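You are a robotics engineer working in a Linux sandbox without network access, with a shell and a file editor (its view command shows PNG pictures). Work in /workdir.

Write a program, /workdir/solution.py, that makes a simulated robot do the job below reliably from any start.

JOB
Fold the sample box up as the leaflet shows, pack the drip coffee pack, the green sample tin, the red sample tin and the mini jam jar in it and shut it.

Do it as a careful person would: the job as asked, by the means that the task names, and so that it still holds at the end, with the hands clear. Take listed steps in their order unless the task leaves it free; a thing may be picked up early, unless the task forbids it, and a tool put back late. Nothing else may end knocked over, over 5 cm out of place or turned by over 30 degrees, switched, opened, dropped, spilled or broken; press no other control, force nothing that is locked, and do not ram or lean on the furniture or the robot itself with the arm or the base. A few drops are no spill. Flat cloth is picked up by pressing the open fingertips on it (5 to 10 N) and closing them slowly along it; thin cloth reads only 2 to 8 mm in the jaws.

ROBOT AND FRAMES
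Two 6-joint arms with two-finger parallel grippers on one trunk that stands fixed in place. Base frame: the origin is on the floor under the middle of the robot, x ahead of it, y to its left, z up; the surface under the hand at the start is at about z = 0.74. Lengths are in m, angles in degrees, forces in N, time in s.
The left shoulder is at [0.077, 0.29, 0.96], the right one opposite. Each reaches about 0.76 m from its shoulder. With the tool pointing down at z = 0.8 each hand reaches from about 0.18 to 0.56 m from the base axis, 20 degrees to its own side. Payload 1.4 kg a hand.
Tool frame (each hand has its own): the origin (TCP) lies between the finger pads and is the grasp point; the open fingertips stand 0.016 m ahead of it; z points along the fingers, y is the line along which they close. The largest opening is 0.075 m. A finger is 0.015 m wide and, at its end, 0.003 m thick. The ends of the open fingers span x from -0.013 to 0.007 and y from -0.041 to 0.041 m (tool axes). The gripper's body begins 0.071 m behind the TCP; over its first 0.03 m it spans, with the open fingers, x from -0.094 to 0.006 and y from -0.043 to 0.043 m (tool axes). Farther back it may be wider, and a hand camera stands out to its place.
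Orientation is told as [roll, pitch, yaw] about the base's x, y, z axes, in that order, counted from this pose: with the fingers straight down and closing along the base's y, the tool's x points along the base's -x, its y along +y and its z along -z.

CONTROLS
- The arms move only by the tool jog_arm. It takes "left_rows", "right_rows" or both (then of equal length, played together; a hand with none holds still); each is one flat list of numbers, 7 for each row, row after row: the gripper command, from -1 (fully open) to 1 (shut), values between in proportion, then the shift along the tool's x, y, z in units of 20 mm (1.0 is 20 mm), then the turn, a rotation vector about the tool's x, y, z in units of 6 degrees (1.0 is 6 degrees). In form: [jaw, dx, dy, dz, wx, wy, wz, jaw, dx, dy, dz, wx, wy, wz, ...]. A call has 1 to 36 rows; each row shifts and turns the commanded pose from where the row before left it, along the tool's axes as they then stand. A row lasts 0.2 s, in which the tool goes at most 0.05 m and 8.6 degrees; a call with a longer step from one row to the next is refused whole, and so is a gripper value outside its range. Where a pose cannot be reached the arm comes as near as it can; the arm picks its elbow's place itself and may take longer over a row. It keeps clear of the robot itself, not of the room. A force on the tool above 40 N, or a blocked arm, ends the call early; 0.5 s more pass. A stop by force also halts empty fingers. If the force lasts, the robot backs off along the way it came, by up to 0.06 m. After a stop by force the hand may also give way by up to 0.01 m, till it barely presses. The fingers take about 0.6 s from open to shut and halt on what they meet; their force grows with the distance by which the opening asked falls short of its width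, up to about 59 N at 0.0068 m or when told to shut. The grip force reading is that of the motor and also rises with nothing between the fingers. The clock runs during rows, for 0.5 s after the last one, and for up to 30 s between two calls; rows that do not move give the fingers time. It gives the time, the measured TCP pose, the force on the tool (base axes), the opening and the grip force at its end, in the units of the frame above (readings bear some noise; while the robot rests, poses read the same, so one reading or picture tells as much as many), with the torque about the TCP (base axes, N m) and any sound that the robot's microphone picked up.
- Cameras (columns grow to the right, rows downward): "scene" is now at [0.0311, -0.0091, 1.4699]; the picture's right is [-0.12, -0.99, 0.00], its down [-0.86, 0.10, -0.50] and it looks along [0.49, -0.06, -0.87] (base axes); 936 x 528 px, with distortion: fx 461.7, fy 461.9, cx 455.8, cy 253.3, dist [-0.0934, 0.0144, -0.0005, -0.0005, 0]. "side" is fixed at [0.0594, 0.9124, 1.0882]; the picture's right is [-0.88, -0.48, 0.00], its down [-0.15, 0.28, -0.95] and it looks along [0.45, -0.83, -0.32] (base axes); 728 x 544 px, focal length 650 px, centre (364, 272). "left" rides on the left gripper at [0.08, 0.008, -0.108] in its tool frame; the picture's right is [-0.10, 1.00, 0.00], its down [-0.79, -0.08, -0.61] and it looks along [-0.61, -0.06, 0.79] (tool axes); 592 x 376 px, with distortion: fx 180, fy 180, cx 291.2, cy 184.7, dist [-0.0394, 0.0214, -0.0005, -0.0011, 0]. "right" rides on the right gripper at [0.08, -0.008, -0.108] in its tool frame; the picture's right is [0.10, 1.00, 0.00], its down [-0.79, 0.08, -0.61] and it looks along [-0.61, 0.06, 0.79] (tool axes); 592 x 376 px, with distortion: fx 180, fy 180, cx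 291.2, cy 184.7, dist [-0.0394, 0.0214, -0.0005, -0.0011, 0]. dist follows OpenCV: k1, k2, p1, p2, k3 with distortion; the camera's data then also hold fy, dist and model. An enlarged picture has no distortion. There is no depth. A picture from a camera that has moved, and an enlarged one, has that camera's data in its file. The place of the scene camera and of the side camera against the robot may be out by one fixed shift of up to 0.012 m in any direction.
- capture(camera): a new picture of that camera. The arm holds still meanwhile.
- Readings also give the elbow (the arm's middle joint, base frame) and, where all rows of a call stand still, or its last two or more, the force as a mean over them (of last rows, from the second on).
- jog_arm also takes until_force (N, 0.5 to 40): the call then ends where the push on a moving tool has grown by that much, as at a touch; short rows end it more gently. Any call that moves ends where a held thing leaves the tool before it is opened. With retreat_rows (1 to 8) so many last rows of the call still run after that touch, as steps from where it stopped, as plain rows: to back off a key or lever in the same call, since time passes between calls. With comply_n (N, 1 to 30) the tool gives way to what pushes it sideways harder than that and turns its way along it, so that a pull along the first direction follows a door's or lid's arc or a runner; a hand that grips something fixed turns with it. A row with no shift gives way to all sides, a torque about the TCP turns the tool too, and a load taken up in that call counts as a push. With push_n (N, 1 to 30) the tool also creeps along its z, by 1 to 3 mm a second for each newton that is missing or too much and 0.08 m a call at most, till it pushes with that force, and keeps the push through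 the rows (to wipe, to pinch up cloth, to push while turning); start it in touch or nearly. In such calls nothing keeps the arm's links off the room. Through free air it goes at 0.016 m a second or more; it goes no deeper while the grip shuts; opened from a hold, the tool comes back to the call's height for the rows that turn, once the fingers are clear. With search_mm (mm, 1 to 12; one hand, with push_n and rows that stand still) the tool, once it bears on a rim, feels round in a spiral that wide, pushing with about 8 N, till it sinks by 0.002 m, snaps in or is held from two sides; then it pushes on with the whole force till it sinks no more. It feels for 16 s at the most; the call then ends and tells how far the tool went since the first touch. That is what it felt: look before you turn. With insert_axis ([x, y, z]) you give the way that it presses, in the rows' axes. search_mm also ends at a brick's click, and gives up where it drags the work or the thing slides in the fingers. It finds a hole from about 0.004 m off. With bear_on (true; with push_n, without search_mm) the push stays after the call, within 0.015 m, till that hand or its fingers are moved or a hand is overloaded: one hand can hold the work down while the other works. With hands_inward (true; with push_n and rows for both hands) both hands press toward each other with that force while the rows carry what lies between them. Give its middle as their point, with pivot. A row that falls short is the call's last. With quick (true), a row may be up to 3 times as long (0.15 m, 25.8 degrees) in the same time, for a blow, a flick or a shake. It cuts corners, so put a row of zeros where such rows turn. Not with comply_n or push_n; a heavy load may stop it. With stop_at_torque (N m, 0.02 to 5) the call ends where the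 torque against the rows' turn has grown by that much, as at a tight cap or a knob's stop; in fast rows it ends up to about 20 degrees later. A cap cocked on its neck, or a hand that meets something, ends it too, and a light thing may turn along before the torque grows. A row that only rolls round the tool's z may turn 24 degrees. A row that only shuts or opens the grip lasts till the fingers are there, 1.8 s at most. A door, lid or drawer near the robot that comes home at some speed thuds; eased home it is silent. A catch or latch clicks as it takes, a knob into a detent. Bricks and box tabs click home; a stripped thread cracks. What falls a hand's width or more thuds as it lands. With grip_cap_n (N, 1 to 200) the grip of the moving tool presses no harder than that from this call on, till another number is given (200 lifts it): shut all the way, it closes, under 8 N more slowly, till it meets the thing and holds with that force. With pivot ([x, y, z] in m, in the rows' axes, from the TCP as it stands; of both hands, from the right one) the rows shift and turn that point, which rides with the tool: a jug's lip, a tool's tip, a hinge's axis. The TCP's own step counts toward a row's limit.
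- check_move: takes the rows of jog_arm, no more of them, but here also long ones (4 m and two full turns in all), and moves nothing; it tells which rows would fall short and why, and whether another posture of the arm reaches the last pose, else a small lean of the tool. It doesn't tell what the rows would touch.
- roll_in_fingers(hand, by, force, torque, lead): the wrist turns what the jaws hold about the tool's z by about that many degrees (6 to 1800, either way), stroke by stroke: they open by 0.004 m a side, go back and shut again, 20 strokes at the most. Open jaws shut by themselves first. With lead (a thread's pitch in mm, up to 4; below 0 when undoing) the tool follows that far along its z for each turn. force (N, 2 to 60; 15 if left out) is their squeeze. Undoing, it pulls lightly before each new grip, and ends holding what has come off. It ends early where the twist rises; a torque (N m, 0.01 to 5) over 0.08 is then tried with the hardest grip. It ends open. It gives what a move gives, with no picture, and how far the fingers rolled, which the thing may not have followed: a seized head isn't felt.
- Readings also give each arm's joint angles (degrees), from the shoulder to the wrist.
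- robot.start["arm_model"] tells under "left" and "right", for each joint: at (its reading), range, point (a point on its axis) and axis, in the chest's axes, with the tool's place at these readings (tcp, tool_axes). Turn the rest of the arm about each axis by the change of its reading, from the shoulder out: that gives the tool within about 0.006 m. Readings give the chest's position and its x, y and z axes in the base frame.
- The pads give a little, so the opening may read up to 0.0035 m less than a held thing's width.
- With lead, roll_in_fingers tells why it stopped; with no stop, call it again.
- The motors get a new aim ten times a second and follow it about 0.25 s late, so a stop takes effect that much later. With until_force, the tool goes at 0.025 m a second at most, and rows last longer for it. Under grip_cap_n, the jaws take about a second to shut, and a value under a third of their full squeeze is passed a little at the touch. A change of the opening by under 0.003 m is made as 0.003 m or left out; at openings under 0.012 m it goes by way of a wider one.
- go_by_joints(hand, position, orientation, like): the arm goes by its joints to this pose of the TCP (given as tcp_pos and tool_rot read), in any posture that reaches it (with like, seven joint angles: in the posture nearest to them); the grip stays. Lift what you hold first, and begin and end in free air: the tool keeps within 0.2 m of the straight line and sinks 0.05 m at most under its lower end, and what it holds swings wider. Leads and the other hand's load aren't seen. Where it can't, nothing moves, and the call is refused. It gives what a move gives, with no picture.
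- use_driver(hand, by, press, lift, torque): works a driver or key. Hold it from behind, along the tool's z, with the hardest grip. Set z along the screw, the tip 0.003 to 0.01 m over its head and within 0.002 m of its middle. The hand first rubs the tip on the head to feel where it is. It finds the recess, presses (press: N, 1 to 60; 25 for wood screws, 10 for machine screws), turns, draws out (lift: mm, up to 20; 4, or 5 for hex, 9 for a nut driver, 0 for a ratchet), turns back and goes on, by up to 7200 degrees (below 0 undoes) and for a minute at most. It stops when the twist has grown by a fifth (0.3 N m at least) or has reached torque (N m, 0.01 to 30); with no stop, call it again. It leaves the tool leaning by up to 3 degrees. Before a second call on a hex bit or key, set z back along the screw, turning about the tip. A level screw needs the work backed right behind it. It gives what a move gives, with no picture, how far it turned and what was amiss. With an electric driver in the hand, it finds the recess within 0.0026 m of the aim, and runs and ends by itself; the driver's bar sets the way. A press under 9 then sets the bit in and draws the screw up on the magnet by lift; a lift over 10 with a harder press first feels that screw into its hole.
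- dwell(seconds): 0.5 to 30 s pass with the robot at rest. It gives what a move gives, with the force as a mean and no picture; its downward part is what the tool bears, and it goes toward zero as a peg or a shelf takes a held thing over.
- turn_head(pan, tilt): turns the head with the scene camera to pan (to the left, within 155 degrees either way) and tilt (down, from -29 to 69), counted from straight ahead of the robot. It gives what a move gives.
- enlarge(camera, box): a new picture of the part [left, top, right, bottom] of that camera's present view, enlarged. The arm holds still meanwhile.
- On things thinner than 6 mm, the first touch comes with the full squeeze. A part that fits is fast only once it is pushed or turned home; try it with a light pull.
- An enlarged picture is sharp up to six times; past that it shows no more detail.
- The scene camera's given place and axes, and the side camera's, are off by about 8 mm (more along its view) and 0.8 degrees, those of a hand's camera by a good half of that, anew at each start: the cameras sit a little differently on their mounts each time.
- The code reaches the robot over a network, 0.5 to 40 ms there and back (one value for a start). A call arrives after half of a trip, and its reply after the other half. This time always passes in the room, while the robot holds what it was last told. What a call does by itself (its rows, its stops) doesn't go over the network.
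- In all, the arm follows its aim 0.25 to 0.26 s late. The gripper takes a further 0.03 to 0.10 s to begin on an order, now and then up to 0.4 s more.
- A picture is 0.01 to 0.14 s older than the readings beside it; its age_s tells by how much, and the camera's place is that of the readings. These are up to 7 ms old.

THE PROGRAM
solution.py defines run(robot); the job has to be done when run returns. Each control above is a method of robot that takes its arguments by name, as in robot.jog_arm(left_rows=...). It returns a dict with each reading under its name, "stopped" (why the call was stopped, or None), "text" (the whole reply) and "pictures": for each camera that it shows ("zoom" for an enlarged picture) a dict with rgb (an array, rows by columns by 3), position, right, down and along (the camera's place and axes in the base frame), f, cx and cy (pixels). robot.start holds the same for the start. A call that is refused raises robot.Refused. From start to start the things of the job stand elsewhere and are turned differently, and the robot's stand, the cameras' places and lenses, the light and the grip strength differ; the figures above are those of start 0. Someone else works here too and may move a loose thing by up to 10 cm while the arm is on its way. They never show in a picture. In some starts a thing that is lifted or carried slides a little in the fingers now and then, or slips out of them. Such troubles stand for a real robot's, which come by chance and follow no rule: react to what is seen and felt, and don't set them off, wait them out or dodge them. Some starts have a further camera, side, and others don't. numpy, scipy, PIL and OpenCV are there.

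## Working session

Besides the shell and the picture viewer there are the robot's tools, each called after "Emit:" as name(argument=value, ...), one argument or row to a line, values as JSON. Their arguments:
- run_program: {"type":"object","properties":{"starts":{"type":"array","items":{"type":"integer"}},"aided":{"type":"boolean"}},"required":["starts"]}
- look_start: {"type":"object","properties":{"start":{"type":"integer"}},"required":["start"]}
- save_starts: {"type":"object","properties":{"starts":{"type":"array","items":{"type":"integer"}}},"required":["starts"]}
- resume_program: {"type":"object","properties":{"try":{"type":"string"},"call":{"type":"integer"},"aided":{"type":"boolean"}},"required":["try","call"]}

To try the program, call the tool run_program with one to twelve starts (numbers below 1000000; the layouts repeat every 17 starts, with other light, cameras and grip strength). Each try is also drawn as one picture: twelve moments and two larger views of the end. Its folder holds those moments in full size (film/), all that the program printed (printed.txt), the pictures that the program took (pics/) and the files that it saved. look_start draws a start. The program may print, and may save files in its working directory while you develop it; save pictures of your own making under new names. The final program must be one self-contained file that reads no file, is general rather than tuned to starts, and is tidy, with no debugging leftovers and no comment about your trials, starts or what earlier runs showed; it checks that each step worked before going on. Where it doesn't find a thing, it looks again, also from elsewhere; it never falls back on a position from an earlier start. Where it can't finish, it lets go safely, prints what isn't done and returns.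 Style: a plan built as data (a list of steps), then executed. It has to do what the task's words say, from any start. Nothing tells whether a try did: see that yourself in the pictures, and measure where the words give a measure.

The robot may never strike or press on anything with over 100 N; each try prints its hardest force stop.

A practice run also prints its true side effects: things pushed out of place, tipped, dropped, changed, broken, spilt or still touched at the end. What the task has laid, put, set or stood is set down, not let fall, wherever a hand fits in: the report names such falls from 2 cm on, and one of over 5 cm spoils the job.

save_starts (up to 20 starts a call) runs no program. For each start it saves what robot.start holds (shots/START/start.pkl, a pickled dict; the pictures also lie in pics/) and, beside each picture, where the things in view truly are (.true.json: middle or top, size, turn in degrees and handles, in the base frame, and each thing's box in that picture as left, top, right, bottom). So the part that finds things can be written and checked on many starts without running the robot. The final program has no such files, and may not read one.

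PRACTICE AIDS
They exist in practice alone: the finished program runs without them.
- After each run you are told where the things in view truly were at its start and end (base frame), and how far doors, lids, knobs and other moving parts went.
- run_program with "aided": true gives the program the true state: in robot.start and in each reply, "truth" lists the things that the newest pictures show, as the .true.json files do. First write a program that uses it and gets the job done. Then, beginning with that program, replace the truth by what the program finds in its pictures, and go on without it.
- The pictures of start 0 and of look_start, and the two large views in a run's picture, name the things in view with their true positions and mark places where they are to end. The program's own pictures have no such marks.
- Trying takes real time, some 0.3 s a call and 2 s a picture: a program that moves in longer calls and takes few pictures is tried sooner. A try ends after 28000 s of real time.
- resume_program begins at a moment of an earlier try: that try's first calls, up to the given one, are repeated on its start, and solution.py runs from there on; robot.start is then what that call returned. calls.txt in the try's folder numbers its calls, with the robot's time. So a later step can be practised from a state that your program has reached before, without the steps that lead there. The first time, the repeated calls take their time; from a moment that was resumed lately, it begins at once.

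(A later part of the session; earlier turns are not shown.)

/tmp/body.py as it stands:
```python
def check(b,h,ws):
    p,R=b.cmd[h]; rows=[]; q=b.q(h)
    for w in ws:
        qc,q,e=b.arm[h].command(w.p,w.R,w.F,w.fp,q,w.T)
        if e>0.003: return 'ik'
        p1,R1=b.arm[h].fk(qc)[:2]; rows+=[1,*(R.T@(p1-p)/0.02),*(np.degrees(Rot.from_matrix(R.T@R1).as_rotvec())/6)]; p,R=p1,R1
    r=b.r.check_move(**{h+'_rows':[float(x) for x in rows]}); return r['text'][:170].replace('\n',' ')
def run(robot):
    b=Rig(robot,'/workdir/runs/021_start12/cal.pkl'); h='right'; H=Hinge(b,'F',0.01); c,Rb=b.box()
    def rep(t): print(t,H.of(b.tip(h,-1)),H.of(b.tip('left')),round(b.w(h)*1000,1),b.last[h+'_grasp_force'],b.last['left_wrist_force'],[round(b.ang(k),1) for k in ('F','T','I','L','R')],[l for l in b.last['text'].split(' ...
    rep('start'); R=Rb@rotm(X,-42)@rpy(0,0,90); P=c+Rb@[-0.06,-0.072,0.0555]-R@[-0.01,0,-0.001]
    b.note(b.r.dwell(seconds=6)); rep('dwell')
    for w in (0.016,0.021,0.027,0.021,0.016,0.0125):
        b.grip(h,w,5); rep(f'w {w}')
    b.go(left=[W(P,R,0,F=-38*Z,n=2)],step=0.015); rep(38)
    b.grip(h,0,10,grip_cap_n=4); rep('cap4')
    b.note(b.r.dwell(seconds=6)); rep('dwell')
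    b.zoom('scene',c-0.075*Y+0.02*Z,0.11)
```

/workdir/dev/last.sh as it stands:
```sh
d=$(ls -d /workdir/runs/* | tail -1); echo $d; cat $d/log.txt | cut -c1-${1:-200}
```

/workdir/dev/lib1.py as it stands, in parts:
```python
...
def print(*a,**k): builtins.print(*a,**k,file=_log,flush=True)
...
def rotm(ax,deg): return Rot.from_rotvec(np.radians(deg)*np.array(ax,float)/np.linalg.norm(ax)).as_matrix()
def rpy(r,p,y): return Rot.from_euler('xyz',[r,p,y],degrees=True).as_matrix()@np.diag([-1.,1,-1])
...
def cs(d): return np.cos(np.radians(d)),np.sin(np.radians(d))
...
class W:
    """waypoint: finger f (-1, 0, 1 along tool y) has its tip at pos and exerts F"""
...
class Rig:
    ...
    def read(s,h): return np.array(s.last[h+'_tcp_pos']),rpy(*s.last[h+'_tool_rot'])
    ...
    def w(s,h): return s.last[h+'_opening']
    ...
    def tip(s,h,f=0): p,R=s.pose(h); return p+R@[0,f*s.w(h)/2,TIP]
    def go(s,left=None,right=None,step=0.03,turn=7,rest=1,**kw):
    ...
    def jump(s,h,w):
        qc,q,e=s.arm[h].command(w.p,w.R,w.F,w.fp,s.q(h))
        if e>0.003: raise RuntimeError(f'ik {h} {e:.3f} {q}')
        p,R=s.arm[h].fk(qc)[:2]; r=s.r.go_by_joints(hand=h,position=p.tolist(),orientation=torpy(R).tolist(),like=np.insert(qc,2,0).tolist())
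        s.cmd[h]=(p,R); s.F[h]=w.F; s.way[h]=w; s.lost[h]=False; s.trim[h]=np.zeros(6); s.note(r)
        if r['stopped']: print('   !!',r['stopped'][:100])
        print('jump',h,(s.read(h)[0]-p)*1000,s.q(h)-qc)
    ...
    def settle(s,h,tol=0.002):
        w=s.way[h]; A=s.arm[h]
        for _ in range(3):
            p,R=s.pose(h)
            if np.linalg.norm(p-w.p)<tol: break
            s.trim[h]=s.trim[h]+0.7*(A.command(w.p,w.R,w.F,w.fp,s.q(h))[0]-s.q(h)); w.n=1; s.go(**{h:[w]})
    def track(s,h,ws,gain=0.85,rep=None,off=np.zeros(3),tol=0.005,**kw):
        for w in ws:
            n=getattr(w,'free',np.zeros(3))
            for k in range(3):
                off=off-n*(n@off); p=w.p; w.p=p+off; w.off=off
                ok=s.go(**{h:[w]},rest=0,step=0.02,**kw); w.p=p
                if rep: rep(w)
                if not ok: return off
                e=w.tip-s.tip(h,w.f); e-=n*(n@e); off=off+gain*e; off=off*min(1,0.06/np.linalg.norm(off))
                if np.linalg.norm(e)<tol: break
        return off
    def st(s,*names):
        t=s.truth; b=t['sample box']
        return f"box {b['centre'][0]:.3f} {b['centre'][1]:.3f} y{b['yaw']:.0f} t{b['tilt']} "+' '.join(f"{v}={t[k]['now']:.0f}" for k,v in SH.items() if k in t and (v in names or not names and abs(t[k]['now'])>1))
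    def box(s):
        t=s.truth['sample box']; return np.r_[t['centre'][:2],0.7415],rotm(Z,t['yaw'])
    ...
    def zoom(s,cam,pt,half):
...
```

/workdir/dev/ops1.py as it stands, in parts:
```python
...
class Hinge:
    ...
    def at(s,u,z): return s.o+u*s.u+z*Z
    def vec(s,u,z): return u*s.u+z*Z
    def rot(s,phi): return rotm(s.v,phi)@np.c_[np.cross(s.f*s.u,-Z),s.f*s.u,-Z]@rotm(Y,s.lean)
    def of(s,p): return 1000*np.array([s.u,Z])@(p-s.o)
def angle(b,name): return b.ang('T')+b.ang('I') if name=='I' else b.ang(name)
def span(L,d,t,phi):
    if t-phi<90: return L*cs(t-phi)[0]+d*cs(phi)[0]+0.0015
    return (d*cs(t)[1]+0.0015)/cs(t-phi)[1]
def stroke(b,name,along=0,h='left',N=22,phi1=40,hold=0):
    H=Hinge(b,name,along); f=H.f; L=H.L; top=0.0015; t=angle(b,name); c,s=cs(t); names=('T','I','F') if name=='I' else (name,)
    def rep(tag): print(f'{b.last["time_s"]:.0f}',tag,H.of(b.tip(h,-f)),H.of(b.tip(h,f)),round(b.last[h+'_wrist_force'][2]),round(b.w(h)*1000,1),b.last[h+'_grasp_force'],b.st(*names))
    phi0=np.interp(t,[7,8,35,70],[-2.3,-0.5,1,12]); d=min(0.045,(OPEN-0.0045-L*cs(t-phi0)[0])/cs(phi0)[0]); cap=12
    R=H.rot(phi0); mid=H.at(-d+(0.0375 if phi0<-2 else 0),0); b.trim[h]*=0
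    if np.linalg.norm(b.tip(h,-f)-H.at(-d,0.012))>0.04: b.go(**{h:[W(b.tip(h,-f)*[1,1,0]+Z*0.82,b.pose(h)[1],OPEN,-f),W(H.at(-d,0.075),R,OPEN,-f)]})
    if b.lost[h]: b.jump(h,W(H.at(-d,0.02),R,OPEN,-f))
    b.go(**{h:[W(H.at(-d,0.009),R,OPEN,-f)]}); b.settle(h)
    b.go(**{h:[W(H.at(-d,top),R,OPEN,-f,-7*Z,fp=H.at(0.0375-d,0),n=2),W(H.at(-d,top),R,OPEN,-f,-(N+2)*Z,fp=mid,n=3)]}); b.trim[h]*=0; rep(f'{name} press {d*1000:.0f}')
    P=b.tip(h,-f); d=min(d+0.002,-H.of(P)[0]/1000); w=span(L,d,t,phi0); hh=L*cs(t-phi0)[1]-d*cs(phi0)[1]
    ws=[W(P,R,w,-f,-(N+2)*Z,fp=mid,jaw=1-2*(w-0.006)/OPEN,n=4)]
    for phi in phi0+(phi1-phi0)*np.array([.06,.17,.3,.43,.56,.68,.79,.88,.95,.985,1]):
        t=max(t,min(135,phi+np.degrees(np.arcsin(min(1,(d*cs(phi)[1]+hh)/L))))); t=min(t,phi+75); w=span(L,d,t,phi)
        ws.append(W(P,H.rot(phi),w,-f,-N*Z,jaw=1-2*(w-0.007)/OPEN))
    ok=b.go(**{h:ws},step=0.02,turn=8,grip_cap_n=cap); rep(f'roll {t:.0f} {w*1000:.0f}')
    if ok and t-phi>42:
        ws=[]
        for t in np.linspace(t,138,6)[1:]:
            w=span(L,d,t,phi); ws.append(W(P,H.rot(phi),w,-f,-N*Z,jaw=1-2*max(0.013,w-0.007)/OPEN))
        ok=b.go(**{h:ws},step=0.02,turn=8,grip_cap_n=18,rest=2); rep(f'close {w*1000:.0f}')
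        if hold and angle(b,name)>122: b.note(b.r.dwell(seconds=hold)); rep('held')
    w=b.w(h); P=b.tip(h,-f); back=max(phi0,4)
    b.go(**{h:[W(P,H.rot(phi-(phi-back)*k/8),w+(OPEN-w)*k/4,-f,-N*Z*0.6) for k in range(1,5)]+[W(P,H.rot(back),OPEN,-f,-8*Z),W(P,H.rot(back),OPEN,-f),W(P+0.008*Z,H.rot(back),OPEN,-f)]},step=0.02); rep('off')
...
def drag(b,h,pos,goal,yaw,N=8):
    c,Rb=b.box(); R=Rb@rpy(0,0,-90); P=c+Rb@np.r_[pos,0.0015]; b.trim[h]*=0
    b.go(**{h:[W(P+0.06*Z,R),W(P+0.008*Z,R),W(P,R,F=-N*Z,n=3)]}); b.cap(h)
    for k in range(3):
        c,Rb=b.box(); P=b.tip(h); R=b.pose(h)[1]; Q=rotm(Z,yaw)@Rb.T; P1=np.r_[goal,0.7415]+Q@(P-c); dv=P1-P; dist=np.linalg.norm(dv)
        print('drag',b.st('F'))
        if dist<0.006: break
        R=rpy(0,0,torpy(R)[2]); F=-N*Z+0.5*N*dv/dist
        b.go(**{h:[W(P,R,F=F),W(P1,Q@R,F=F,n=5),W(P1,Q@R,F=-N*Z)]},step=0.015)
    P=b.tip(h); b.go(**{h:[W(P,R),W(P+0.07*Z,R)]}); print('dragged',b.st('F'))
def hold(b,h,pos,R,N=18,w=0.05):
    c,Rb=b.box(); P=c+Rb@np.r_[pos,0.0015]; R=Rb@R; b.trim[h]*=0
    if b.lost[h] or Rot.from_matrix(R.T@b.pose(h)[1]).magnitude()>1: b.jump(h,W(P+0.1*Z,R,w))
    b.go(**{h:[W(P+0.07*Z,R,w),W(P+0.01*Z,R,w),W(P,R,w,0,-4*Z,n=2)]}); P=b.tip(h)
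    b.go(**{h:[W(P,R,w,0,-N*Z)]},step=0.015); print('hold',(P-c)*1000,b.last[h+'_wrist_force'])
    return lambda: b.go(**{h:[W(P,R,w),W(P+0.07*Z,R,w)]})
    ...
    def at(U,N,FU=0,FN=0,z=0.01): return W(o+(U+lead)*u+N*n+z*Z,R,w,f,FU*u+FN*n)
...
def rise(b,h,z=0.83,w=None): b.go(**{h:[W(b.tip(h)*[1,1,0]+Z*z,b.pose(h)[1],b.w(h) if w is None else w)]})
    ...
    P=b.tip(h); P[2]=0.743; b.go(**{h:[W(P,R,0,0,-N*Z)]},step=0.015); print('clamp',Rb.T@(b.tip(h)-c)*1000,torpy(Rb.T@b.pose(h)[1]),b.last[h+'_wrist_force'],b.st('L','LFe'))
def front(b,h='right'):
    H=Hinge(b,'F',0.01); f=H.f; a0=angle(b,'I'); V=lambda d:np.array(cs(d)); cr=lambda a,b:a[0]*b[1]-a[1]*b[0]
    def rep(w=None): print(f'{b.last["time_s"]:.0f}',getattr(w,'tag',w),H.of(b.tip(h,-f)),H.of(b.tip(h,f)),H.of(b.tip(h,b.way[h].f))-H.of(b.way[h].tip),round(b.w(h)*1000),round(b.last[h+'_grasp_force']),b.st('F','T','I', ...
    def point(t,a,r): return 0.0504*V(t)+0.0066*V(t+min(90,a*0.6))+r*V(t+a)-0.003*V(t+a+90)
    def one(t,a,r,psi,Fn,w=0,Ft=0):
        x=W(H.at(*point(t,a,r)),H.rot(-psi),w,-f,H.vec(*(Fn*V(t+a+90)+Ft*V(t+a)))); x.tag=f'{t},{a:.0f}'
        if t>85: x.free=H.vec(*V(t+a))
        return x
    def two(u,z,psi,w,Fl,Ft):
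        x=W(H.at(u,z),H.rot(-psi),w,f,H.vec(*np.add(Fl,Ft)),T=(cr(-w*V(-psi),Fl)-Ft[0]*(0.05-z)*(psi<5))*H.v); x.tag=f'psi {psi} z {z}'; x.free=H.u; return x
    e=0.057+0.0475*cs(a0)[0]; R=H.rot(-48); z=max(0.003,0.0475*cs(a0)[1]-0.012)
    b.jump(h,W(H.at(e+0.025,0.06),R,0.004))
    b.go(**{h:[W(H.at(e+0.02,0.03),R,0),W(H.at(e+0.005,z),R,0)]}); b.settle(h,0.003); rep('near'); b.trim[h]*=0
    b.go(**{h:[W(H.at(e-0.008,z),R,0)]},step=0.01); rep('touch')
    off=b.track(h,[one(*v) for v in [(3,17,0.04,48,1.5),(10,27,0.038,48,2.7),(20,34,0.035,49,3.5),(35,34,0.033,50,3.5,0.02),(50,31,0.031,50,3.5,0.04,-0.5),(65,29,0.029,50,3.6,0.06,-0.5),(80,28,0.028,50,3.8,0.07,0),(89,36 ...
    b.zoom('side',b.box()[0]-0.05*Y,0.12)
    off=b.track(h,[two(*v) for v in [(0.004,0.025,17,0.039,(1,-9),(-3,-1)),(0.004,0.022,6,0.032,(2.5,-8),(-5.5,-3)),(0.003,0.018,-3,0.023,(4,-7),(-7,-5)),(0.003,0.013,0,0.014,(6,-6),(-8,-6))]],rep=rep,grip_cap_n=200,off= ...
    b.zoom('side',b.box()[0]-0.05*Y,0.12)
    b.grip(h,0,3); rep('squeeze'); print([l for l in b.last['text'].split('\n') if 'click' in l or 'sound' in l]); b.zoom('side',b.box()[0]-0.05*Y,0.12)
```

Emit:
resume_program(
  try="049_start12",
  call=198,
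  aided=true,
)

```text
start 12: the program ran to its end; ended at 354 s after 12 calls; force stops 0; side effects: sb box front is still touched; sb box roll is still touched; sb box inner is still touched; sb box left side is still touched; picture: runs/050_start12/film.png
truly, at the start (base frame, m): sample box middle [0.353, 0.104, 0.741], turned 1.0 degrees; drip coffee pack middle [0.291, -0.306, 0.754], turned -16.0 degrees; sample box inside top [0.353, 0.105, 0.743], turned 1.0 degrees; sample tin middle [0.35, -0.15, 0.754], turned 6.0 degrees; sample tin middle [0.428, -0.322, 0.754], turned -27.0 degrees; mini jam jar middle [0.236, -0.138, 0.757], turned -81.0 degrees; sample box left front ear middle [0.244, -0.004, 0.741], turned to -0.0 degrees (shut 90.0, open 0.0); sample box left side middle [0.242, 0.101, 0.741], turned to 0.0 degrees (shut 90.0, open 0.0); sample box front wall middle [0.356, -0.001, 0.741], turned to -0.0 degrees (shut 90.0, open 0.0); sample box wall top middle [0.356, -0.029, 0.741], turned to -0.0 degrees (shut 90.0, open 0.0); sample box inner wall middle [0.357, -0.057, 0.741], turned to -0.0 degrees (shut 90.0, open 0.0); sample box left back ear middle [0.24, 0.205, 0.741], turned to 0.0 degrees (shut 90.0, open 0.0); sample box back wall middle [0.351, 0.208, 0.741], turned to -0.0 degrees (shut 90.0, open 0.0); sample box right front ear middle [0.467, 0.001, 0.741], turned to -0.0 degrees (shut 90.0, open 0.0); sample box right side middle [0.465, 0.106, 0.741], turned to 0.0 degrees (shut 90.0, open 0.0); sample box right back ear middle [0.463, 0.21, 0.741], turned to 0.0 degrees (shut 90.0, open 0.0)
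truly, at the end (base frame, m): sample box middle [0.338, 0.167, 0.741], turned 2.0 degrees; drip coffee pack middle [0.291, -0.306, 0.754], turned -16.0 degrees; sample box inside top [0.338, 0.168, 0.743], turned 2.0 degrees; sample tin middle [0.35, -0.15, 0.754], turned 6.0 degrees; sample tin middle [0.428, -0.322, 0.754], turned -27.0 degrees; mini jam jar middle [0.236, -0.138, 0.757], turned -81.0 degrees; sample box front wall middle [0.341, 0.088, 0.767], turned to 90.1 degrees (shut 90.0, open 0.0); sample box inner wall middle [0.34, 0.094, 0.768], turned to 99.9 degrees (shut 90.0, open 0.0); sample box wall top middle [0.34, 0.091, 0.792], turned to 80.6 degrees (shut 90.0, open 0.0); sample box left front ear middle [0.283, 0.089, 0.767], turned to 89.7 degrees (shut 90.0, open 0.0); sample box left side middle [0.251, 0.164, 0.767], turned to 88.8 degrees (shut 90.0, open 0.0); sample box right side middle [0.425, 0.17, 0.767], turned to 88.8 degrees (shut 90.0, open 0.0); sample box left back ear middle [0.276, 0.242, 0.767], turned to 86.3 degrees (shut 90.0, open 0.0); sample box right back ear middle [0.394, 0.246, 0.767], turned to 86.2 degrees (shut 90.0, open 0.0); sample box back wall middle [0.334, 0.271, 0.742], turned to 0.0 degrees (shut 90.0, open 0.0); sample box left lid wing middle [0.229, 0.369, 0.742], turned to 0.3 degrees (shut 90.0, open 0.0)
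truly, parts that move: sample box left front ear turns from 90 (shut) to 0 (open) degrees: -0 at the start, -0 to 89.9 on the way, 89.7 at the end; sample box left side turns from 90 (shut) to 0 (open) degrees: 0 at the start, 0 to 88.8 on the way, 88.8 at the end; sample box front wall turns from 90 (shut) to 0 (open) degrees: -0 at the start, -0 to 90.5 on the way, 90.1 at the end; sample box wall top turns from 90 (shut) to 0 (open) degrees: -0 at the start, -0 to 80.6 on the way, 80.6 at the end; sample box inner wall turns from 90 (shut) to 0 (open) degrees: -0 at the start, -0 to 120.7 on the way, 99.9 at the end; sample box left back ear turns from 90 (shut) to 0 (open) degrees: 0 at the start, 0 to 86.4 on the way, 86.3 at the end; sample box back wall turns from 90 (shut) to 0 (open) degrees: -0 at the start, -0 to -0 on the way, 0 at the end; sample box right front ear turns from 90 (shut) to 0 (open) degrees: -0 at the start, -0 to -0 on the way, -0 at the end
```

```bash
cd /workdir; sh dev/last.sh 260 | head -70
```

```text
/workdir/runs/050_start12
resumed /workdir/runs/049_start12/rec.pkl (0.0, 10)
start [0.2 7.6] [-7.6 51.4] 12.0 0.8 [-0.7, 1.3, 33.5] [89.9, 69.7, 108.0, 88.3, 88.3] []
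dwell [0.2 7.6] [-7.7 51.7] 12.0 1.2 [-0.6, 0.0, 32.4] [89.8, 69.8, 107.8, 88.3, 88.3] []
w 0.016 [2.2 7.7] [-7.7 51.7] 16.0 0.1 [0.1, 0.0, 31.8] [89.7, 70.2, 107.4, 88.3, 88.3] []
w 0.021 [4.5 7.7] [-7.7 51.7] 20.8 0.1 [0.5, 0.6, 33.1] [89.7, 70.3, 107.2, 88.3, 88.3] []
w 0.027 [9.4 7.9] [-7.7 51.7] 26.8 0.1 [-0.6, 0.0, 33.0] [89.7, 70.1, 107.4, 88.3, 88.3] []
w 0.021 [4.1 7.7] [-7.7 51.7] 20.8 0.2 [-0.2, -0.3, 32.8] [89.7, 70.4, 107.0, 88.3, 88.3] []
w 0.016 [1.1 7.6] [-7.7 51.7] 16.0 0.1 [-0.6, 0.3, 33.2] [89.7, 70.4, 106.9, 88.3, 88.4] []
w 0.0125 [0.2 9.2] [-7.7 51.7] 12.8 0.1 [-0.2, -0.7, 32.3] [89.7, 70.5, 106.8, 88.3, 88.4] []
   !! row 1 (row 1: the arm would meet the robot's body; short by 0.007 m and 2.0 degrees)
38 [0.2 9.2] [-14.9  42.7] 12.8 0.1 [2.6, -0.9, 35.0] [89.7, 70.5, 106.8, 88.3, 88.4] []
cap4 [-0.1  8.4] [-15.3  42.2] 9.6 7.8 [1.4, -0.2, 33.4] [90.1, 76.7, 103.6, 88.6, 88.7] []
dwell [-0.1  8.4] [-15.7  41.8] 9.6 6.9 [2.0, -0.9, 33.6] [90.1, 80.6, 99.9, 88.8, 88.8] ['heard: click, click']
```

```bash
cd /workdir; python - <<'E'
s=open('dev/ops1.py').read()
i=s.index('def front(')
s=s[:i]+'''def heard(b): return [l for l in b.last['text'].split('\\n') if 'heard' in l]
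def front(b,h='right'):
    H=Hinge(b,'F',-0.04); H.lean=-28; f=H.f; a0=angle(b,'I'); V=lambda d:np.array(cs(d)); cr=lambda a,b:a[0]*b[1]-a[1]*b[0]
    def rep(w=None): print(f'{b.last["time_s"]:.0f}',getattr(w,'tag',w),H.of(b.tip(h,-f)),H.of(b.tip(h,f)),H.of(b.tip(h,b.way[h].f))-H.of(b.way[h].tip),round(b.w(h)*1000),round(b.last[h+'_grasp_force']),b.st('F','T','I','L','R','LFe','RFe')[4:],H.of(H.o+getattr(w,'off',0)),heard(b))
    def point(t,a,r): return 0.0504*V(t)+0.0066*V(t+min(18,a*0.4))+r*V(t+a)-0.003*V(t+a+90)
    def one(t,a,r,psi,Fn,w=0,Ft=0):
        x=W(H.at(*point(t,a,r)),H.rot(-psi),w,-f,H.vec(*(Fn*V(t+a+90)+Ft*V(t+a)))); x.tag=f'{t},{a:.0f}'; return x
    def two(u,z,psi,w,F):
        x=W(H.at(u,z),H.rot(-psi),w,f,H.vec(*F),fp=H.at(u-w/2,z)); x.tag=f'psi {psi} z {z}'; x.free=H.u; return x
    e=0.057+0.0505*cs(a0)[0]; R=H.rot(-48); z=max(0.004,0.0505*cs(a0)[1]-0.012)
    b.jump(h,W(H.at(e+0.025,0.06),R,0.004))
    b.go(**{h:[W(H.at(e+0.02,0.03),R,0),W(H.at(e+0.005,z),R,0)]}); b.settle(h,0.003); rep('near'); b.trim[h]*=0
    b.go(**{h:[W(H.at(e-0.008,z),R,0)]},step=0.01); rep('touch')
    off=b.track(h,[one(*v) for v in [(4,max(20,a0+8),.04,48,1.5),(10,max(32,a0+16),.038,48,2.7),(20,48,.035,49,3.8,0,-0.7),(33,54,.032,50,4.3,0.02,-1),(47,58,.03,50,4.6,0.04,-1),(60,64,.03,50,5,0.05,-0.8),(72,70,.03,48,5.3,0.05,-0.5),(79,80,.03,42,5.5,0.05,0),(80,95,.03,32,6,0.047,1.5),(80,108,.03,24,6.5,0.04,3)]],rep=rep)
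    b.zoom('side',b.box()[0]-0.05*Y,0.12)
    off=b.track(h,[two(*v) for v in [(0.007,0.035,16,0.033,(-3,-7)),(0.004,0.030,7,0.027,(-3,-8)),(0.003,0.026,0,0.019,(-3,-8)),(0.002,0.024,0,0.012,(-3,-8))]],rep=rep,grip_cap_n=200,off=off)
    b.zoom('side',b.box()[0]-0.05*Y,0.12)
'''
open('dev/ops1.py','w').write(s)
s=open('/tmp/body.py').read()
s=s[:s.index("def run")]+'''def run(robot):
    b=Rig(robot,'/workdir/runs/021_start12/cal.pkl'); rise(b,'left')
    hold(b,'left',(0.01,0.03),rotm(X,-10)@rpy(0,0,0),N=20,w=0.02)
    front(b)
'''
open('/tmp/body.py','w').write(s)
E
cat dev/lib1.py dev/ops1.py /tmp/body.py > solution.py
```

```text
(no output)
```

Emit:
resume_program(
  try="039_start12",
  call=146,
  aided=true,
)

```text
start 12: the program ran to its end; ended at 294 s after 29 calls; force stops 1, the hardest at 41 N; side effects: sb box inner is still touched; picture: runs/051_start12/film.png
truly, at the start (base frame, m): sample box middle [0.353, 0.104, 0.741], turned 1.0 degrees; drip coffee pack middle [0.291, -0.306, 0.754], turned -16.0 degrees; sample box inside top [0.353, 0.105, 0.743], turned 1.0 degrees; sample tin middle [0.35, -0.15, 0.754], turned 6.0 degrees; sample tin middle [0.428, -0.322, 0.754], turned -27.0 degrees; mini jam jar middle [0.236, -0.138, 0.757], turned -81.0 degrees; sample box left front ear middle [0.244, -0.004, 0.741], turned to -0.0 degrees (shut 90.0, open 0.0); sample box left side middle [0.242, 0.101, 0.741], turned to 0.0 degrees (shut 90.0, open 0.0); sample box front wall middle [0.356, -0.001, 0.741], turned to -0.0 degrees (shut 90.0, open 0.0); sample box wall top middle [0.356, -0.029, 0.741], turned to -0.0 degrees (shut 90.0, open 0.0); sample box inner wall middle [0.357, -0.057, 0.741], turned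 to -0.0 degrees (shut 90.0, open 0.0); sample box left back ear middle [0.24, 0.205, 0.741], turned to 0.0 degrees (shut 90.0, open 0.0); sample box back wall middle [0.351, 0.208, 0.741], turned to -0.0 degrees (shut 90.0, open 0.0); sample box right front ear middle [0.467, 0.001, 0.741], turned to -0.0 degrees (shut 90.0, open 0.0); sample box right side middle [0.465, 0.106, 0.741], turned to 0.0 degrees (shut 90.0, open 0.0); sample box right back ear middle [0.463, 0.21, 0.741], turned to 0.0 degrees (shut 90.0, open 0.0)
truly, at the end (base frame, m): sample box middle [0.402, 0.177, 0.741], turned 1.0 degrees; drip coffee pack middle [0.291, -0.306, 0.754], turned -16.0 degrees; sample box inside top [0.402, 0.178, 0.743], turned 1.0 degrees; sample tin middle [0.35, -0.15, 0.754], turned 6.0 degrees; sample tin middle [0.428, -0.322, 0.754], turned -27.0 degrees; mini jam jar middle [0.236, -0.138, 0.757], turned -81.0 degrees; sample box left front ear middle [0.331, 0.117, 0.773], turned to 126.7 degrees (shut 90.0, open 0.0); sample box wall top middle [0.403, 0.107, 0.794], turned to 32.4 degrees (shut 90.0, open 0.0); sample box inner wall middle [0.403, 0.134, 0.801], turned to 37.6 degrees (shut 90.0, open 0.0); sample box back wall middle [0.4, 0.281, 0.742], turned to 0.0 degrees (shut 90.0, open 0.0); sample box front wall middle [0.403, 0.101, 0.766], turned to 98.5 degrees (shut 90.0, open 0.0); sample box right back ear middle [0.469, 0.264, 0.773], turned to 69.2 degrees (shut 90.0, open 0.0); sample box left back ear middle [0.333, 0.253, 0.774], turned to 86.6 degrees (shut 90.0, open 0.0); sample box right side middle [0.496, 0.179, 0.766], turned to 72.9 degrees (shut 90.0, open 0.0); sample box left side middle [0.308, 0.175, 0.765], turned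 to 72.1 degrees (shut 90.0, open 0.0); sample box right front ear middle [0.475, 0.121, 0.772], turned to 129.0 degrees (shut 90.0, open 0.0)
truly, parts that move: sample box left front ear turns from 90 (shut) to 0 (open) degrees: -0 at the start, -0 to 126.8 on the way, 126.7 at the end; sample box left side turns from 90 (shut) to 0 (open) degrees: 0 at the start, 0 to 72.6 on the way, 72.1 at the end; sample box front wall turns from 90 (shut) to 0 (open) degrees: -0 at the start, -0 to 98.6 on the way, 98.5 at the end; sample box wall top turns from 90 (shut) to 0 (open) degrees: -0 at the start, -0 to 32.4 on the way, 32.4 at the end; sample box inner wall turns from 90 (shut) to 0 (open) degrees: -0 at the start, -0 to 45.1 on the way, 37.6 at the end; sample box left back ear turns from 90 (shut) to 0 (open) degrees: 0 at the start, 0 to 86.7 on the way, 86.6 at the end; sample box back wall turns from 90 (shut) to 0 (open) degrees: -0 at the start, -0 to -0 on the way, 0 at the end; sample box right front ear turns from 90 (shut) to 0 (open) degrees: -0 at the start, -0 to 129 on the way, 129 at the end
```

```bash
cd /workdir; sh dev/last.sh 200 | head -70
```

```text
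/workdir/runs/051_start12
resumed /workdir/runs/038_start12/rec.pkl (0.0, 0)
jump left [ 2.5 -0.4 -1.7] [-0.   0.3 -0.1 -0.5  0.  -0. ]
hold [11.1 35.3  6.2] [-0.7, -1.0, 18.9]
jump right [ 4.9 -0.7  3.5] [-0.1 -0.6 -0.4  0.5  0.7 -0.3]
276 near [109.1  11.7] [109.1  11.7] [1.6 1.7] 0 44 0.400 0.172 y1 t0 L=72 R=73 LFe=83 RFe=86 F=0 T=5 I=20 [0. 0.] []
278 touch [96.3 10.9] [96.3 10.9] [1.8 1. ] 0 44 0.400 0.172 y1 t0 L=72 R=73 LFe=83 RFe=86 F=0 T=6 I=20 [0. 0.] []
278 4,34 [89.1 28.9] [89.1 28.9] [-0.9  1.3] 0 44 0.400 0.172 y1 t0 L=72 R=73 LFe=83 RFe=86 F=6 T=9 I=25 [0. 0.] []
279 10,42 [79.5 43.1] [79.5 43.1] [-1.8  3.4] 0 44 0.400 0.172 y1 t0 L=72 R=73 LFe=83 RFe=86 F=12 T=12 I=31 [ 0.8 -1.1] []
280 20,48 [67.9 52.3] [67.9 52.3] [-0.6 -0.3] 0 45 0.400 0.172 y1 t0 L=72 R=73 LFe=83 RFe=86 F=16 T=17 I=40 [ 2.3 -4. ] []
281 33,54 [54.2 62.3] [66.8 47.1] [ 3.1 -2.1] 20 0 0.400 0.172 y1 t0 L=72 R=73 LFe=83 RFe=86 F=26 T=19 I=45 [ 2.8 -3.7] []
283 47,58 [33.  68.3] [58.7 37.9] [ 0.7 -4.3] 40 0 0.400 0.173 y1 t0 L=72 R=73 LFe=83 RFe=86 F=51 T=16 I=37 [ 0.2 -2. ] []
283 47,58 [32.1 68. ] [57.8 37.7] [-0.2 -4.6] 40 0 0.400 0.173 y1 t0 L=72 R=73 LFe=83 RFe=86 F=53 T=15 I=36 [-0.4  1.7] []
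284 47,58 [32.3 68.9] [58.2 38.7] [-0.  -3.7] 40 0 0.400 0.173 y1 t0 L=72 R=73 LFe=83 RFe=86 F=54 T=14 I=34 [-0.2  5.6] []
285 60,64 [15.1 73.5] [48.2 36.3] [ 2.8 -3.1] 50 0 0.400 0.173 y1 t0 L=72 R=73 LFe=83 RFe=86 F=68 T=14 I=34 [-0.2  8.7] []
286 72,70 [-4.2 74.1] [30. 38.] [ 2.  -1.2] 50 0 0.400 0.173 y1 t0 L=72 R=73 LFe=87 RFe=87 F=83 T=14 I=34 [-2.6 11.4] []
287 79,80 [-18.6  72.7] [18.9 39.9] [-0.5  3.1] 50 1 0.400 0.173 y1 t0 L=73 R=74 LFe=102 RFe=103 F=94 T=15 I=34 [-4.3 12.4] []
288 80,95 [-23.9  68.6] [15.9 43.7] [-2.2  6.9] 47 0 0.400 0.173 y1 t0 L=72 R=73 LFe=111 RFe=113 F=96 T=19 I=42 [-3.8  9.8] []
289 80,95 [-24.2  67.2] [15.6 42.1] [-2.4  5.4] 47 1 0.400 0.173 y1 t0 L=72 R=72 LFe=114 RFe=115 F=97 T=20 I=43 [-2.  4.] []
289 80,95 [-25.5  65.8] [14.3 40.3] [-3.7  4.1] 47 1 0.400 0.173 y1 t0 L=72 R=72 LFe=115 RFe=118 F=97 T=21 I=44 [-0.  -0.6] []
290 80,108 [-27.1  65.1] [ 8.6 47.1] [-4.8 10.1] 40 0 0.400 0.173 y1 t0 L=71 R=72 LFe=120 RFe=118 F=98 T=22 I=45 [ 3.1 -4.1] []
291 80,108 [-27.6  63.9] [ 8.1 45.9] [-5.3  9. ] 40 0 0.400 0.173 y1 t0 L=71 R=72 LFe=121 RFe=119 F=98 T=24 I=44 [  7.2 -12.7] []
292 80,108 [-27.5  63.5] [ 7.8 44.7] [-5.2  8.5] 40 1 0.400 0.173 y1 t0 L=71 R=73 LFe=122 RFe=120 F=98 T=26 I=43 [ 11.7 -20.3] []
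293 psi 16 z 0.035 [-30.3  60.7] [ 0.6 50.1] [-6.4 15.1] 33 0 0.400 0.173 y1 t0 L=72 R=73 LFe=124 RFe=122 F=98 T=30 I=39 [ -0.  -27.5] []
293 psi 16 z 0.035 [-30.1  55.5] [ 1.  45.1] [-6.  10.1] 33 0 0.400 0.174 y1 t0 L=72 R=73 LFe=124 RFe=123 F=99 T=32 I=38 [ -0.  -40.4] []
   !! stopped in row 1 (right hand): the force on the tool passed its limit at 41 N (the readings are from
294 psi 16 z 0.035 [-33.4  64.5] [-2.  53.6] [-9.  18.6] 33 0 0.402 0.177 y1 t0 L=72 R=73 LFe=127 RFe=129 F=98 T=32 I=38 [  0.  -48.9] []
```

```bash
cd /workdir; python - <<'E'
s=open('dev/ops1.py').read()
s=s.replace("N=22,phi1=40,hold=0):","N=22,phi1=40,hold=0,tmax=138):")
s=s.replace("""        ws.append(W(P,H.rot(phi),w,-f,-N*Z,jaw=1-2*(w-0.007)/OPEN))
""","""        ws.append(W(P,H.rot(phi),w,-f,-N*Z,jaw=1-2*max(w-0.007,span(L,d,tmax,phi))/OPEN))
        if tmax<130 and t>tmax-8: break
""")
s=s.replace("    if ok and t-phi>42:\n","""    if tmax<130:
        w=span(L,d,tmax,phi); ok=b.go(**{h:[W(P,H.rot(phi),w,-f,-N*Z,n=3)]},step=0.02,turn=8,grip_cap_n=18,rest=2); rep(f'set {w*1000:.0f} {phi:.0f}')
    elif ok and t-phi>42:
""")
s=s.replace("[(4,max(20,a0+8),.04,48,1.5),(10,max(32,a0+16),.038,48,2.7),(20,48,.035,49,3.8,0,-0.7),(33,54,.032,50,4.3,0.02,-1),(47,58,.03,50,4.6,0.04,-1),(60,64,.03,50,5,0.05,-0.8),(72,70,.03,48,5.3,0.05,-0.5),(79,80,.03,42,5.5,0.05,0),(80,95,.03,32,6,0.047,1.5),(80,108,.03,24,6.5,0.04,3)]",
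"[(4,a0+12,.04,48,1.5),(10,a0+24,.039,48,3),(20,68,.038,49,4,0.01),(33,70,.037,50,4.3,0.03),(47,70,.037,50,4.3,0.045),(60,72,.037,48,4.5,0.05),(72,75,.036,45,4.6,0.052),(78,84,.035,39,5,0.052,0.3),(79,96,.034,31,5.5,0.048,1.2),(79,108,.033,24,6,0.042,2)]")
open('dev/ops1.py','w').write(s)
s=open('/tmp/body.py').read()
s=s[:s.index("def run")]+'''def run(robot):
    b=Rig(robot,'/workdir/runs/021_start12/cal.pkl'); stroke(b,'I',-0.013,tmax=72); rise(b,'left')
    hold(b,'left',(0.01,0.03),rotm(X,-10)@rpy(0,0,0),N=20,w=0.02)
    front(b)
'''
open('/tmp/body.py','w').write(s)
E
cat dev/lib1.py dev/ops1.py /tmp/body.py > solution.py
```

```text
(no output)
```

Emit:
resume_program(
  try="051_start12",
  call=146,
  aided=true,
)

```text
start 12: the program ran to its end; ended at 306 s after 34 calls; force stops 1, the hardest at 43 N; side effects: sb box inner is still touched; picture: runs/052_start12/film.png
truly, at the start (base frame, m): sample box middle [0.353, 0.104, 0.741], turned 1.0 degrees; drip coffee pack middle [0.291, -0.306, 0.754], turned -16.0 degrees; sample box inside top [0.353, 0.105, 0.743], turned 1.0 degrees; sample tin middle [0.35, -0.15, 0.754], turned 6.0 degrees; sample tin middle [0.428, -0.322, 0.754], turned -27.0 degrees; mini jam jar middle [0.236, -0.138, 0.757], turned -81.0 degrees; sample box left front ear middle [0.244, -0.004, 0.741], turned to -0.0 degrees (shut 90.0, open 0.0); sample box left side middle [0.242, 0.101, 0.741], turned to 0.0 degrees (shut 90.0, open 0.0); sample box front wall middle [0.356, -0.001, 0.741], turned to -0.0 degrees (shut 90.0, open 0.0); sample box wall top middle [0.356, -0.029, 0.741], turned to -0.0 degrees (shut 90.0, open 0.0); sample box inner wall middle [0.357, -0.057, 0.741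], turned to -0.0 degrees (shut 90.0, open 0.0); sample box left back ear middle [0.24, 0.205, 0.741], turned to 0.0 degrees (shut 90.0, open 0.0); sample box back wall middle [0.351, 0.208, 0.741], turned to -0.0 degrees (shut 90.0, open 0.0); sample box right front ear middle [0.467, 0.001, 0.741], turned to -0.0 degrees (shut 90.0, open 0.0); sample box right side middle [0.465, 0.106, 0.741], turned to 0.0 degrees (shut 90.0, open 0.0); sample box right back ear middle [0.463, 0.21, 0.741], turned to 0.0 degrees (shut 90.0, open 0.0)
truly, at the end (base frame, m): sample box middle [0.403, 0.184, 0.741], turned 1.0 degrees; drip coffee pack middle [0.291, -0.306, 0.754], turned -16.0 degrees; sample box inside top [0.403, 0.185, 0.743], turned 1.0 degrees; sample tin middle [0.35, -0.15, 0.754], turned 6.0 degrees; sample tin middle [0.428, -0.322, 0.754], turned -27.0 degrees; mini jam jar middle [0.236, -0.138, 0.757], turned -81.0 degrees; sample box left front ear middle [0.339, 0.119, 0.771], turned to 115.0 degrees (shut 90.0, open 0.0); sample box wall top middle [0.404, 0.11, 0.794], turned to 25.4 degrees (shut 90.0, open 0.0); sample box inner wall middle [0.404, 0.136, 0.797], turned to 61.5 degrees (shut 90.0, open 0.0); sample box front wall middle [0.404, 0.106, 0.767], turned to 94.1 degrees (shut 90.0, open 0.0); sample box back wall middle [0.401, 0.288, 0.742], turned to 0.0 degrees (shut 90.0, open 0.0); sample box right back ear middle [0.466, 0.265, 0.771], turned to 81.1 degrees (shut 90.0, open 0.0); sample box left back ear middle [0.338, 0.26, 0.771], turned to 86.6 degrees (shut 90.0, open 0.0); sample box left side middle [0.312, 0.182, 0.766], turned to 79.1 degrees (shut 90.0, open 0.0); sample box right side middle [0.494, 0.185, 0.766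], turned to 78.9 degrees (shut 90.0, open 0.0); sample box right front ear middle [0.47, 0.122, 0.771], turned to 116.8 degrees (shut 90.0, open 0.0)
truly, parts that move: sample box left front ear turns from 90 (shut) to 0 (open) degrees: -0 at the start, -0 to 115.2 on the way, 115 at the end; sample box left side turns from 90 (shut) to 0 (open) degrees: 0 at the start, 0 to 79.1 on the way, 79.1 at the end; sample box front wall turns from 90 (shut) to 0 (open) degrees: -0 at the start, -0 to 94.8 on the way, 94.1 at the end; sample box wall top turns from 90 (shut) to 0 (open) degrees: -0 at the start, -0 to 26.3 on the way, 25.4 at the end; sample box inner wall turns from 90 (shut) to 0 (open) degrees: -0 at the start, -0 to 64.4 on the way, 61.5 at the end; sample box left back ear turns from 90 (shut) to 0 (open) degrees: 0 at the start, 0 to 86.7 on the way, 86.6 at the end; sample box back wall turns from 90 (shut) to 0 (open) degrees: -0 at the start, -0 to 0.1 on the way, 0 at the end; sample box right front ear turns from 90 (shut) to 0 (open) degrees: -0 at the start, -0 to 117.2 on the way, 116.8 at the end
```

```bash
cd /workdir; sh dev/last.sh 200 | head -70
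```

```text
/workdir/runs/052_start12
resumed /workdir/runs/051_start12/rec.pkl (0.0, 0)
jump left [ 1.  -0.3  1.5] [-0.2 -0.3  0.2 -0.2 -0.4  0. ]
272 I press 22 [-20.1   3.9] [54.9  4.8] 25 75.0 0.1 box 0.399 0.177 y1 t0 F=-0 T=5 I=20
275 roll 70 61 [-21.4   4.9] [30.1 36. ] 21 60.2 5.6 box 0.399 0.177 y1 t0 F=-0 T=17 I=54
277 set 60 32 [-20.8   4.7] [30.5 35.7] 24 60.0 5.4 box 0.399 0.177 y1 t0 F=-0 T=16 I=55
280 off [-21.9  13.7] [52.9 19. ] -2 75.0 0.2 box 0.399 0.177 y1 t0 F=0 T=6 I=26
hold [ 8.8 33.   5.9] [0.4, -0.9, 19.2]
jump right [3.3 0.2 3.5] [-0.1 -0.5 -0.3  0.3  0.4 -0.4]
288 near [104.8  15. ] [104.8  15. ] [ 0.4 -0.4] 0 46 0.399 0.175 y1 t0 L=72 R=73 LFe=83 RFe=86 F=0 T=6 I=26 [0. 0.] []
289 touch [92.4 16. ] [92.4 16. ] [1.  0.6] 0 46 0.399 0.175 y1 t0 L=72 R=73 LFe=83 RFe=86 F=0 T=7 I=27 [0. 0.] []
290 4,45 [83.3 35.6] [83.3 35.6] [-1.7  1.4] 0 46 0.399 0.175 y1 t0 L=72 R=73 LFe=83 RFe=86 F=8 T=10 I=32 [0. 0.] []
291 10,57 [73.2 47.6] [73.2 47.6] [-0.3  1. ] 0 46 0.399 0.175 y1 t0 L=72 R=73 LFe=83 RFe=86 F=13 T=13 I=40 [ 1.4 -1.2] []
292 20,68 [57.2 58.3] [63.5 50.8] [ 0.3 -0.9] 10 0 0.399 0.175 y1 t0 L=72 R=73 LFe=83 RFe=86 F=22 T=18 I=50 [ 1.7 -2.1] []
293 33,70 [40.1 71.8] [58.9 48.9] [-0.9  2.5] 30 0 0.399 0.175 y1 t0 L=72 R=73 LFe=83 RFe=86 F=36 T=18 I=51 [ 1.5 -1.3] []
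294 47,70 [23.9 76.5] [52.4 42. ] [ 0.9 -0.7] 45 0 0.399 0.175 y1 t0 L=72 R=73 LFe=83 RFe=86 F=47 T=18 I=52 [ 2.2 -3.4] []
295 60,72 [ 5.4 78.7] [38.5 41.5] [ 1.4 -0.9] 50 0 0.399 0.175 y1 t0 L=72 R=73 LFe=83 RFe=86 F=61 T=19 I=54 [ 1.5 -2.9] []
296 72,75 [-14.9  77. ] [22.1 39.3] [-1.9  0.3] 53 0 0.399 0.175 y1 t0 L=72 R=73 LFe=84 RFe=86 F=75 T=19 I=56 [ 0.3 -2.1] []
297 78,84 [-27.3  72.8] [12.9 38.3] [-4.7  3.3] 53 2 0.399 0.175 y1 t0 L=72 R=73 LFe=95 RFe=94 F=85 T=19 I=57 [ 1.9 -2.4] []
298 78,84 [-25.8  72.4] [14.4 37.9] [-3.2  2.9] 53 1 0.399 0.175 y1 t0 L=72 R=73 LFe=95 RFe=94 F=85 T=19 I=57 [ 5.9 -5.2] []
299 79,96 [-32.   69.6] [ 7.5 42. ] [-7.2  7.6] 48 2 0.399 0.175 y1 t0 L=74 R=74 LFe=103 RFe=102 F=90 T=18 I=58 [ 8.7 -7.6] []
299 79,96 [-31.6  69.1] [ 7.7 40.9] [-6.8  7.1] 48 2 0.399 0.175 y1 t0 L=74 R=74 LFe=103 RFe=102 F=90 T=18 I=58 [ 14.8 -14. ] []
300 79,96 [-30.7  68.3] [ 8.  39.4] [-5.9  6.3] 48 3 0.399 0.175 y1 t0 L=74 R=74 LFe=102 RFe=101 F=89 T=18 I=59 [ 20.6 -20.1] []
301 79,108 [-33.7  64.3] [ 2.8 41.4] [-9.4  9.3] 43 4 0.399 0.175 y1 t0 L=75 R=76 LFe=108 RFe=107 F=93 T=17 I=62 [ 25.6 -25.5] []
302 79,108 [-33.3  63.1] [ 3.1 39.7] [-9.   8.1] 43 6 0.399 0.175 y1 t0 L=76 R=76 LFe=109 RFe=108 F=93 T=17 I=63 [ 33.6 -33.3] []
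303 79,108 [-32.5  62.7] [ 3.5 38.5] [-8.2  7.7] 44 6 0.399 0.175 y1 t0 L=76 R=76 LFe=109 RFe=107 F=93 T=16 I=64 [ 41.2 -40.2] []
304 psi 16 z 0.035 [-40.   54.6] [-8.5 42.8] [-15.5   7.8] 34 0 0.402 0.181 y1 t0 L=78 R=78 LFe=114 RFe=117 F=95 T=25 I=60 [  0.  -41.8] []
305 psi 16 z 0.035 [-40.3  53.7] [-9.2 42.3] [-16.2   7.3] 33 0 0.402 0.182 y1 t0 L=79 R=78 LFe=115 RFe=117 F=95 T=26 I=59 [ -0.  -48.4] []
   !! stopped in row 1 (right hand): the force on the tool passed its limit at 43 N (the readings are from
306 psi 16 z 0.035 [-41.3  62.3] [-9.8 50.6] [-16.8  15.6] 34 0 0.403 0.184 y1 t0 L=79 R=79 LFe=115 RFe=117 F=94 T=25 I=62 [  0.  -54.6] []
```

```bash
cd /workdir; python - <<'E'
s=open('dev/ops1.py').read()
i=s.index("    off=b.track(h,[one(*v)")
s=s[:i]+'''    off=b.track(h,[one(*v) for v in [(4,a0+12,.04,48,1.5),(10,a0+24,.039,48,3),(20,68,.038,49,4,0.01),(33,71,.037,50,4.4,0.03),(46,75,.037,50,4.8,0.042,-0.3),(57,81,.036,50,5.2,0.046,-0.3),(62,91,.036,50,5.7,0.046,0.3)]],rep=rep)
    def both(t,a,z,F,r=0.035):
        p=0.0504*V(t)+0.0066*V(t+max(19,a-122))+r*V(t+a)-0.003*V(t+a+90); d=np.array([z*cs(t)[0]/cs(t)[1]+0.0016,z])-p; psi=-np.degrees(np.arctan2(d[1],d[0]))
        x=W(H.at(*p),H.rot(-psi),np.hypot(*d),-f,H.vec(*F),fp=H.at(*(p+d/2))); x.tag=f'{t},{a} psi {psi:.0f}'; return x
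    off=b.track(h,[both(*v) for v in [(66,102,0.031,(-2,-6)),(72,113,0.030,(-2.5,-7)),(78,124,0.028,(-3,-8)),(83,136,0.026,(-3,-9)),(86,150,0.024,(-3,-9)),(89,170,0.021,(-3,-8))]],rep=rep,grip_cap_n=200,off=off,most=0.02,tries=2)
    b.zoom('side',b.box()[0]-0.05*Y,0.12)
'''
open('dev/ops1.py','w').write(s)
s=open('dev/lib1.py').read()
s=s.replace("off=np.zeros(3),tol=0.005,**kw):","off=np.zeros(3),tol=0.005,most=0.06,tries=3,**kw):").replace("            for k in range(3):\n                off=off-n","            for k in range(tries):\n                off=off-n").replace("min(1,0.06/np.linalg.norm(off))","min(1,most/np.linalg.norm(off))")
open('dev/lib1.py','w').write(s)
s=open('/tmp/body.py').read()
s=s[:s.index("def run")]+'''def run(robot):
    b=Rig(robot,'/workdir/runs/021_start12/cal.pkl')
    front(b)
'''
open('/tmp/body.py','w').write(s)
E
cat dev/lib1.py dev/ops1.py /tmp/body.py > solution.py; sed -n 146,160p runs/052_start12/calls.txt
```

```text
146 267.3 s jog_arm
147 268.0 s go_by_joints
148 269.0 s jog_arm
149 269.9 s jog_arm
150 271.6 s jog_arm
151 275.1 s jog_arm
152 276.6 s jog_arm
153 279.5 s jog_arm
154 280.8 s jog_arm
155 284.0 s jog_arm
156 285.3 s jog_arm
157 286.7 s go_by_joints
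158 288.0 s jog_arm
159 289.1 s jog_arm
160 290.1 s jog_arm
```

Emit:
resume_program(
  try="052_start12",
  call=156,
  aided=true,
)

```text
start 12: the program ran to its end; ended at 301 s after 17 calls; force stops 0; side effects: sb box inner is still touched; picture: runs/053_start12/film.png
truly, at the start (base frame, m): sample box middle [0.353, 0.104, 0.741], turned 1.0 degrees; drip coffee pack middle [0.291, -0.306, 0.754], turned -16.0 degrees; sample box inside top [0.353, 0.105, 0.743], turned 1.0 degrees; sample tin middle [0.35, -0.15, 0.754], turned 6.0 degrees; sample tin middle [0.428, -0.322, 0.754], turned -27.0 degrees; mini jam jar middle [0.236, -0.138, 0.757], turned -81.0 degrees; sample box left front ear middle [0.244, -0.004, 0.741], turned to -0.0 degrees (shut 90.0, open 0.0); sample box left side middle [0.242, 0.101, 0.741], turned to 0.0 degrees (shut 90.0, open 0.0); sample box front wall middle [0.356, -0.001, 0.741], turned to -0.0 degrees (shut 90.0, open 0.0); sample box wall top middle [0.356, -0.029, 0.741], turned to -0.0 degrees (shut 90.0, open 0.0); sample box inner wall middle [0.357, -0.057, 0.741], turned to -0.0 degrees (shut 90.0, open 0.0); sample box left back ear middle [0.24, 0.205, 0.741], turned to 0.0 degrees (shut 90.0, open 0.0); sample box back wall middle [0.351, 0.208, 0.741], turned to -0.0 degrees (shut 90.0, open 0.0); sample box right front ear middle [0.467, 0.001, 0.741], turned to -0.0 degrees (shut 90.0, open 0.0); sample box right side middle [0.465, 0.106, 0.741], turned to 0.0 degrees (shut 90.0, open 0.0); sample box right back ear middle [0.463, 0.21, 0.741], turned to 0.0 degrees (shut 90.0, open 0.0)
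truly, at the end (base frame, m): sample box middle [0.4, 0.182, 0.742], turned 1.0 degrees; drip coffee pack middle [0.291, -0.306, 0.754], turned -16.0 degrees; sample box inside top [0.4, 0.184, 0.743], turned 1.0 degrees; sample tin middle [0.35, -0.15, 0.754], turned 6.0 degrees; sample tin middle [0.428, -0.322, 0.754], turned -27.0 degrees; mini jam jar middle [0.236, -0.138, 0.757], turned -81.0 degrees; sample box left front ear middle [0.338, 0.111, 0.772], turned to 101.8 degrees (shut 90.0, open 0.0); sample box wall top middle [0.402, 0.106, 0.795], turned to 17.0 degrees (shut 90.0, open 0.0); sample box inner wall middle [0.401, 0.132, 0.803], turned to 58.3 degrees (shut 90.0, open 0.0); sample box front wall middle [0.402, 0.104, 0.767], turned to 92.6 degrees (shut 90.0, open 0.0); sample box back wall middle [0.398, 0.286, 0.741], turned to -0.0 degrees (shut 90.0, open 0.0); sample box right back ear middle [0.463, 0.263, 0.771], turned to 81.1 degrees (shut 90.0, open 0.0); sample box left back ear middle [0.334, 0.258, 0.772], turned to 86.6 degrees (shut 90.0, open 0.0); sample box right side middle [0.491, 0.184, 0.766], turned to 78.6 degrees (shut 90.0, open 0.0); sample box left side middle [0.308, 0.18, 0.766], turned to 78.2 degrees (shut 90.0, open 0.0); sample box right front ear middle [0.465, 0.114, 0.772], turned to 102.3 degrees (shut 90.0, open 0.0)
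truly, parts that move: sample box left front ear turns from 90 (shut) to 0 (open) degrees: -0 at the start, -0 to 112.9 on the way, 101.8 at the end; sample box left side turns from 90 (shut) to 0 (open) degrees: 0 at the start, 0 to 78.2 on the way, 78.2 at the end; sample box front wall turns from 90 (shut) to 0 (open) degrees: -0 at the start, -0 to 92.6 on the way, 92.6 at the end; sample box wall top turns from 90 (shut) to 0 (open) degrees: -0 at the start, -0 to 20.4 on the way, 17 at the end; sample box inner wall turns from 90 (shut) to 0 (open) degrees: -0 at the start, -0 to 70 on the way, 58.3 at the end; sample box left back ear turns from 90 (shut) to 0 (open) degrees: 0 at the start, 0 to 86.7 on the way, 86.6 at the end; sample box back wall turns from 90 (shut) to 0 (open) degrees: -0 at the start, -0 to -0 on the way, -0 at the end; sample box right front ear turns from 90 (shut) to 0 (open) degrees: -0 at the start, -0 to 111.1 on the way, 102.3 at the end
```

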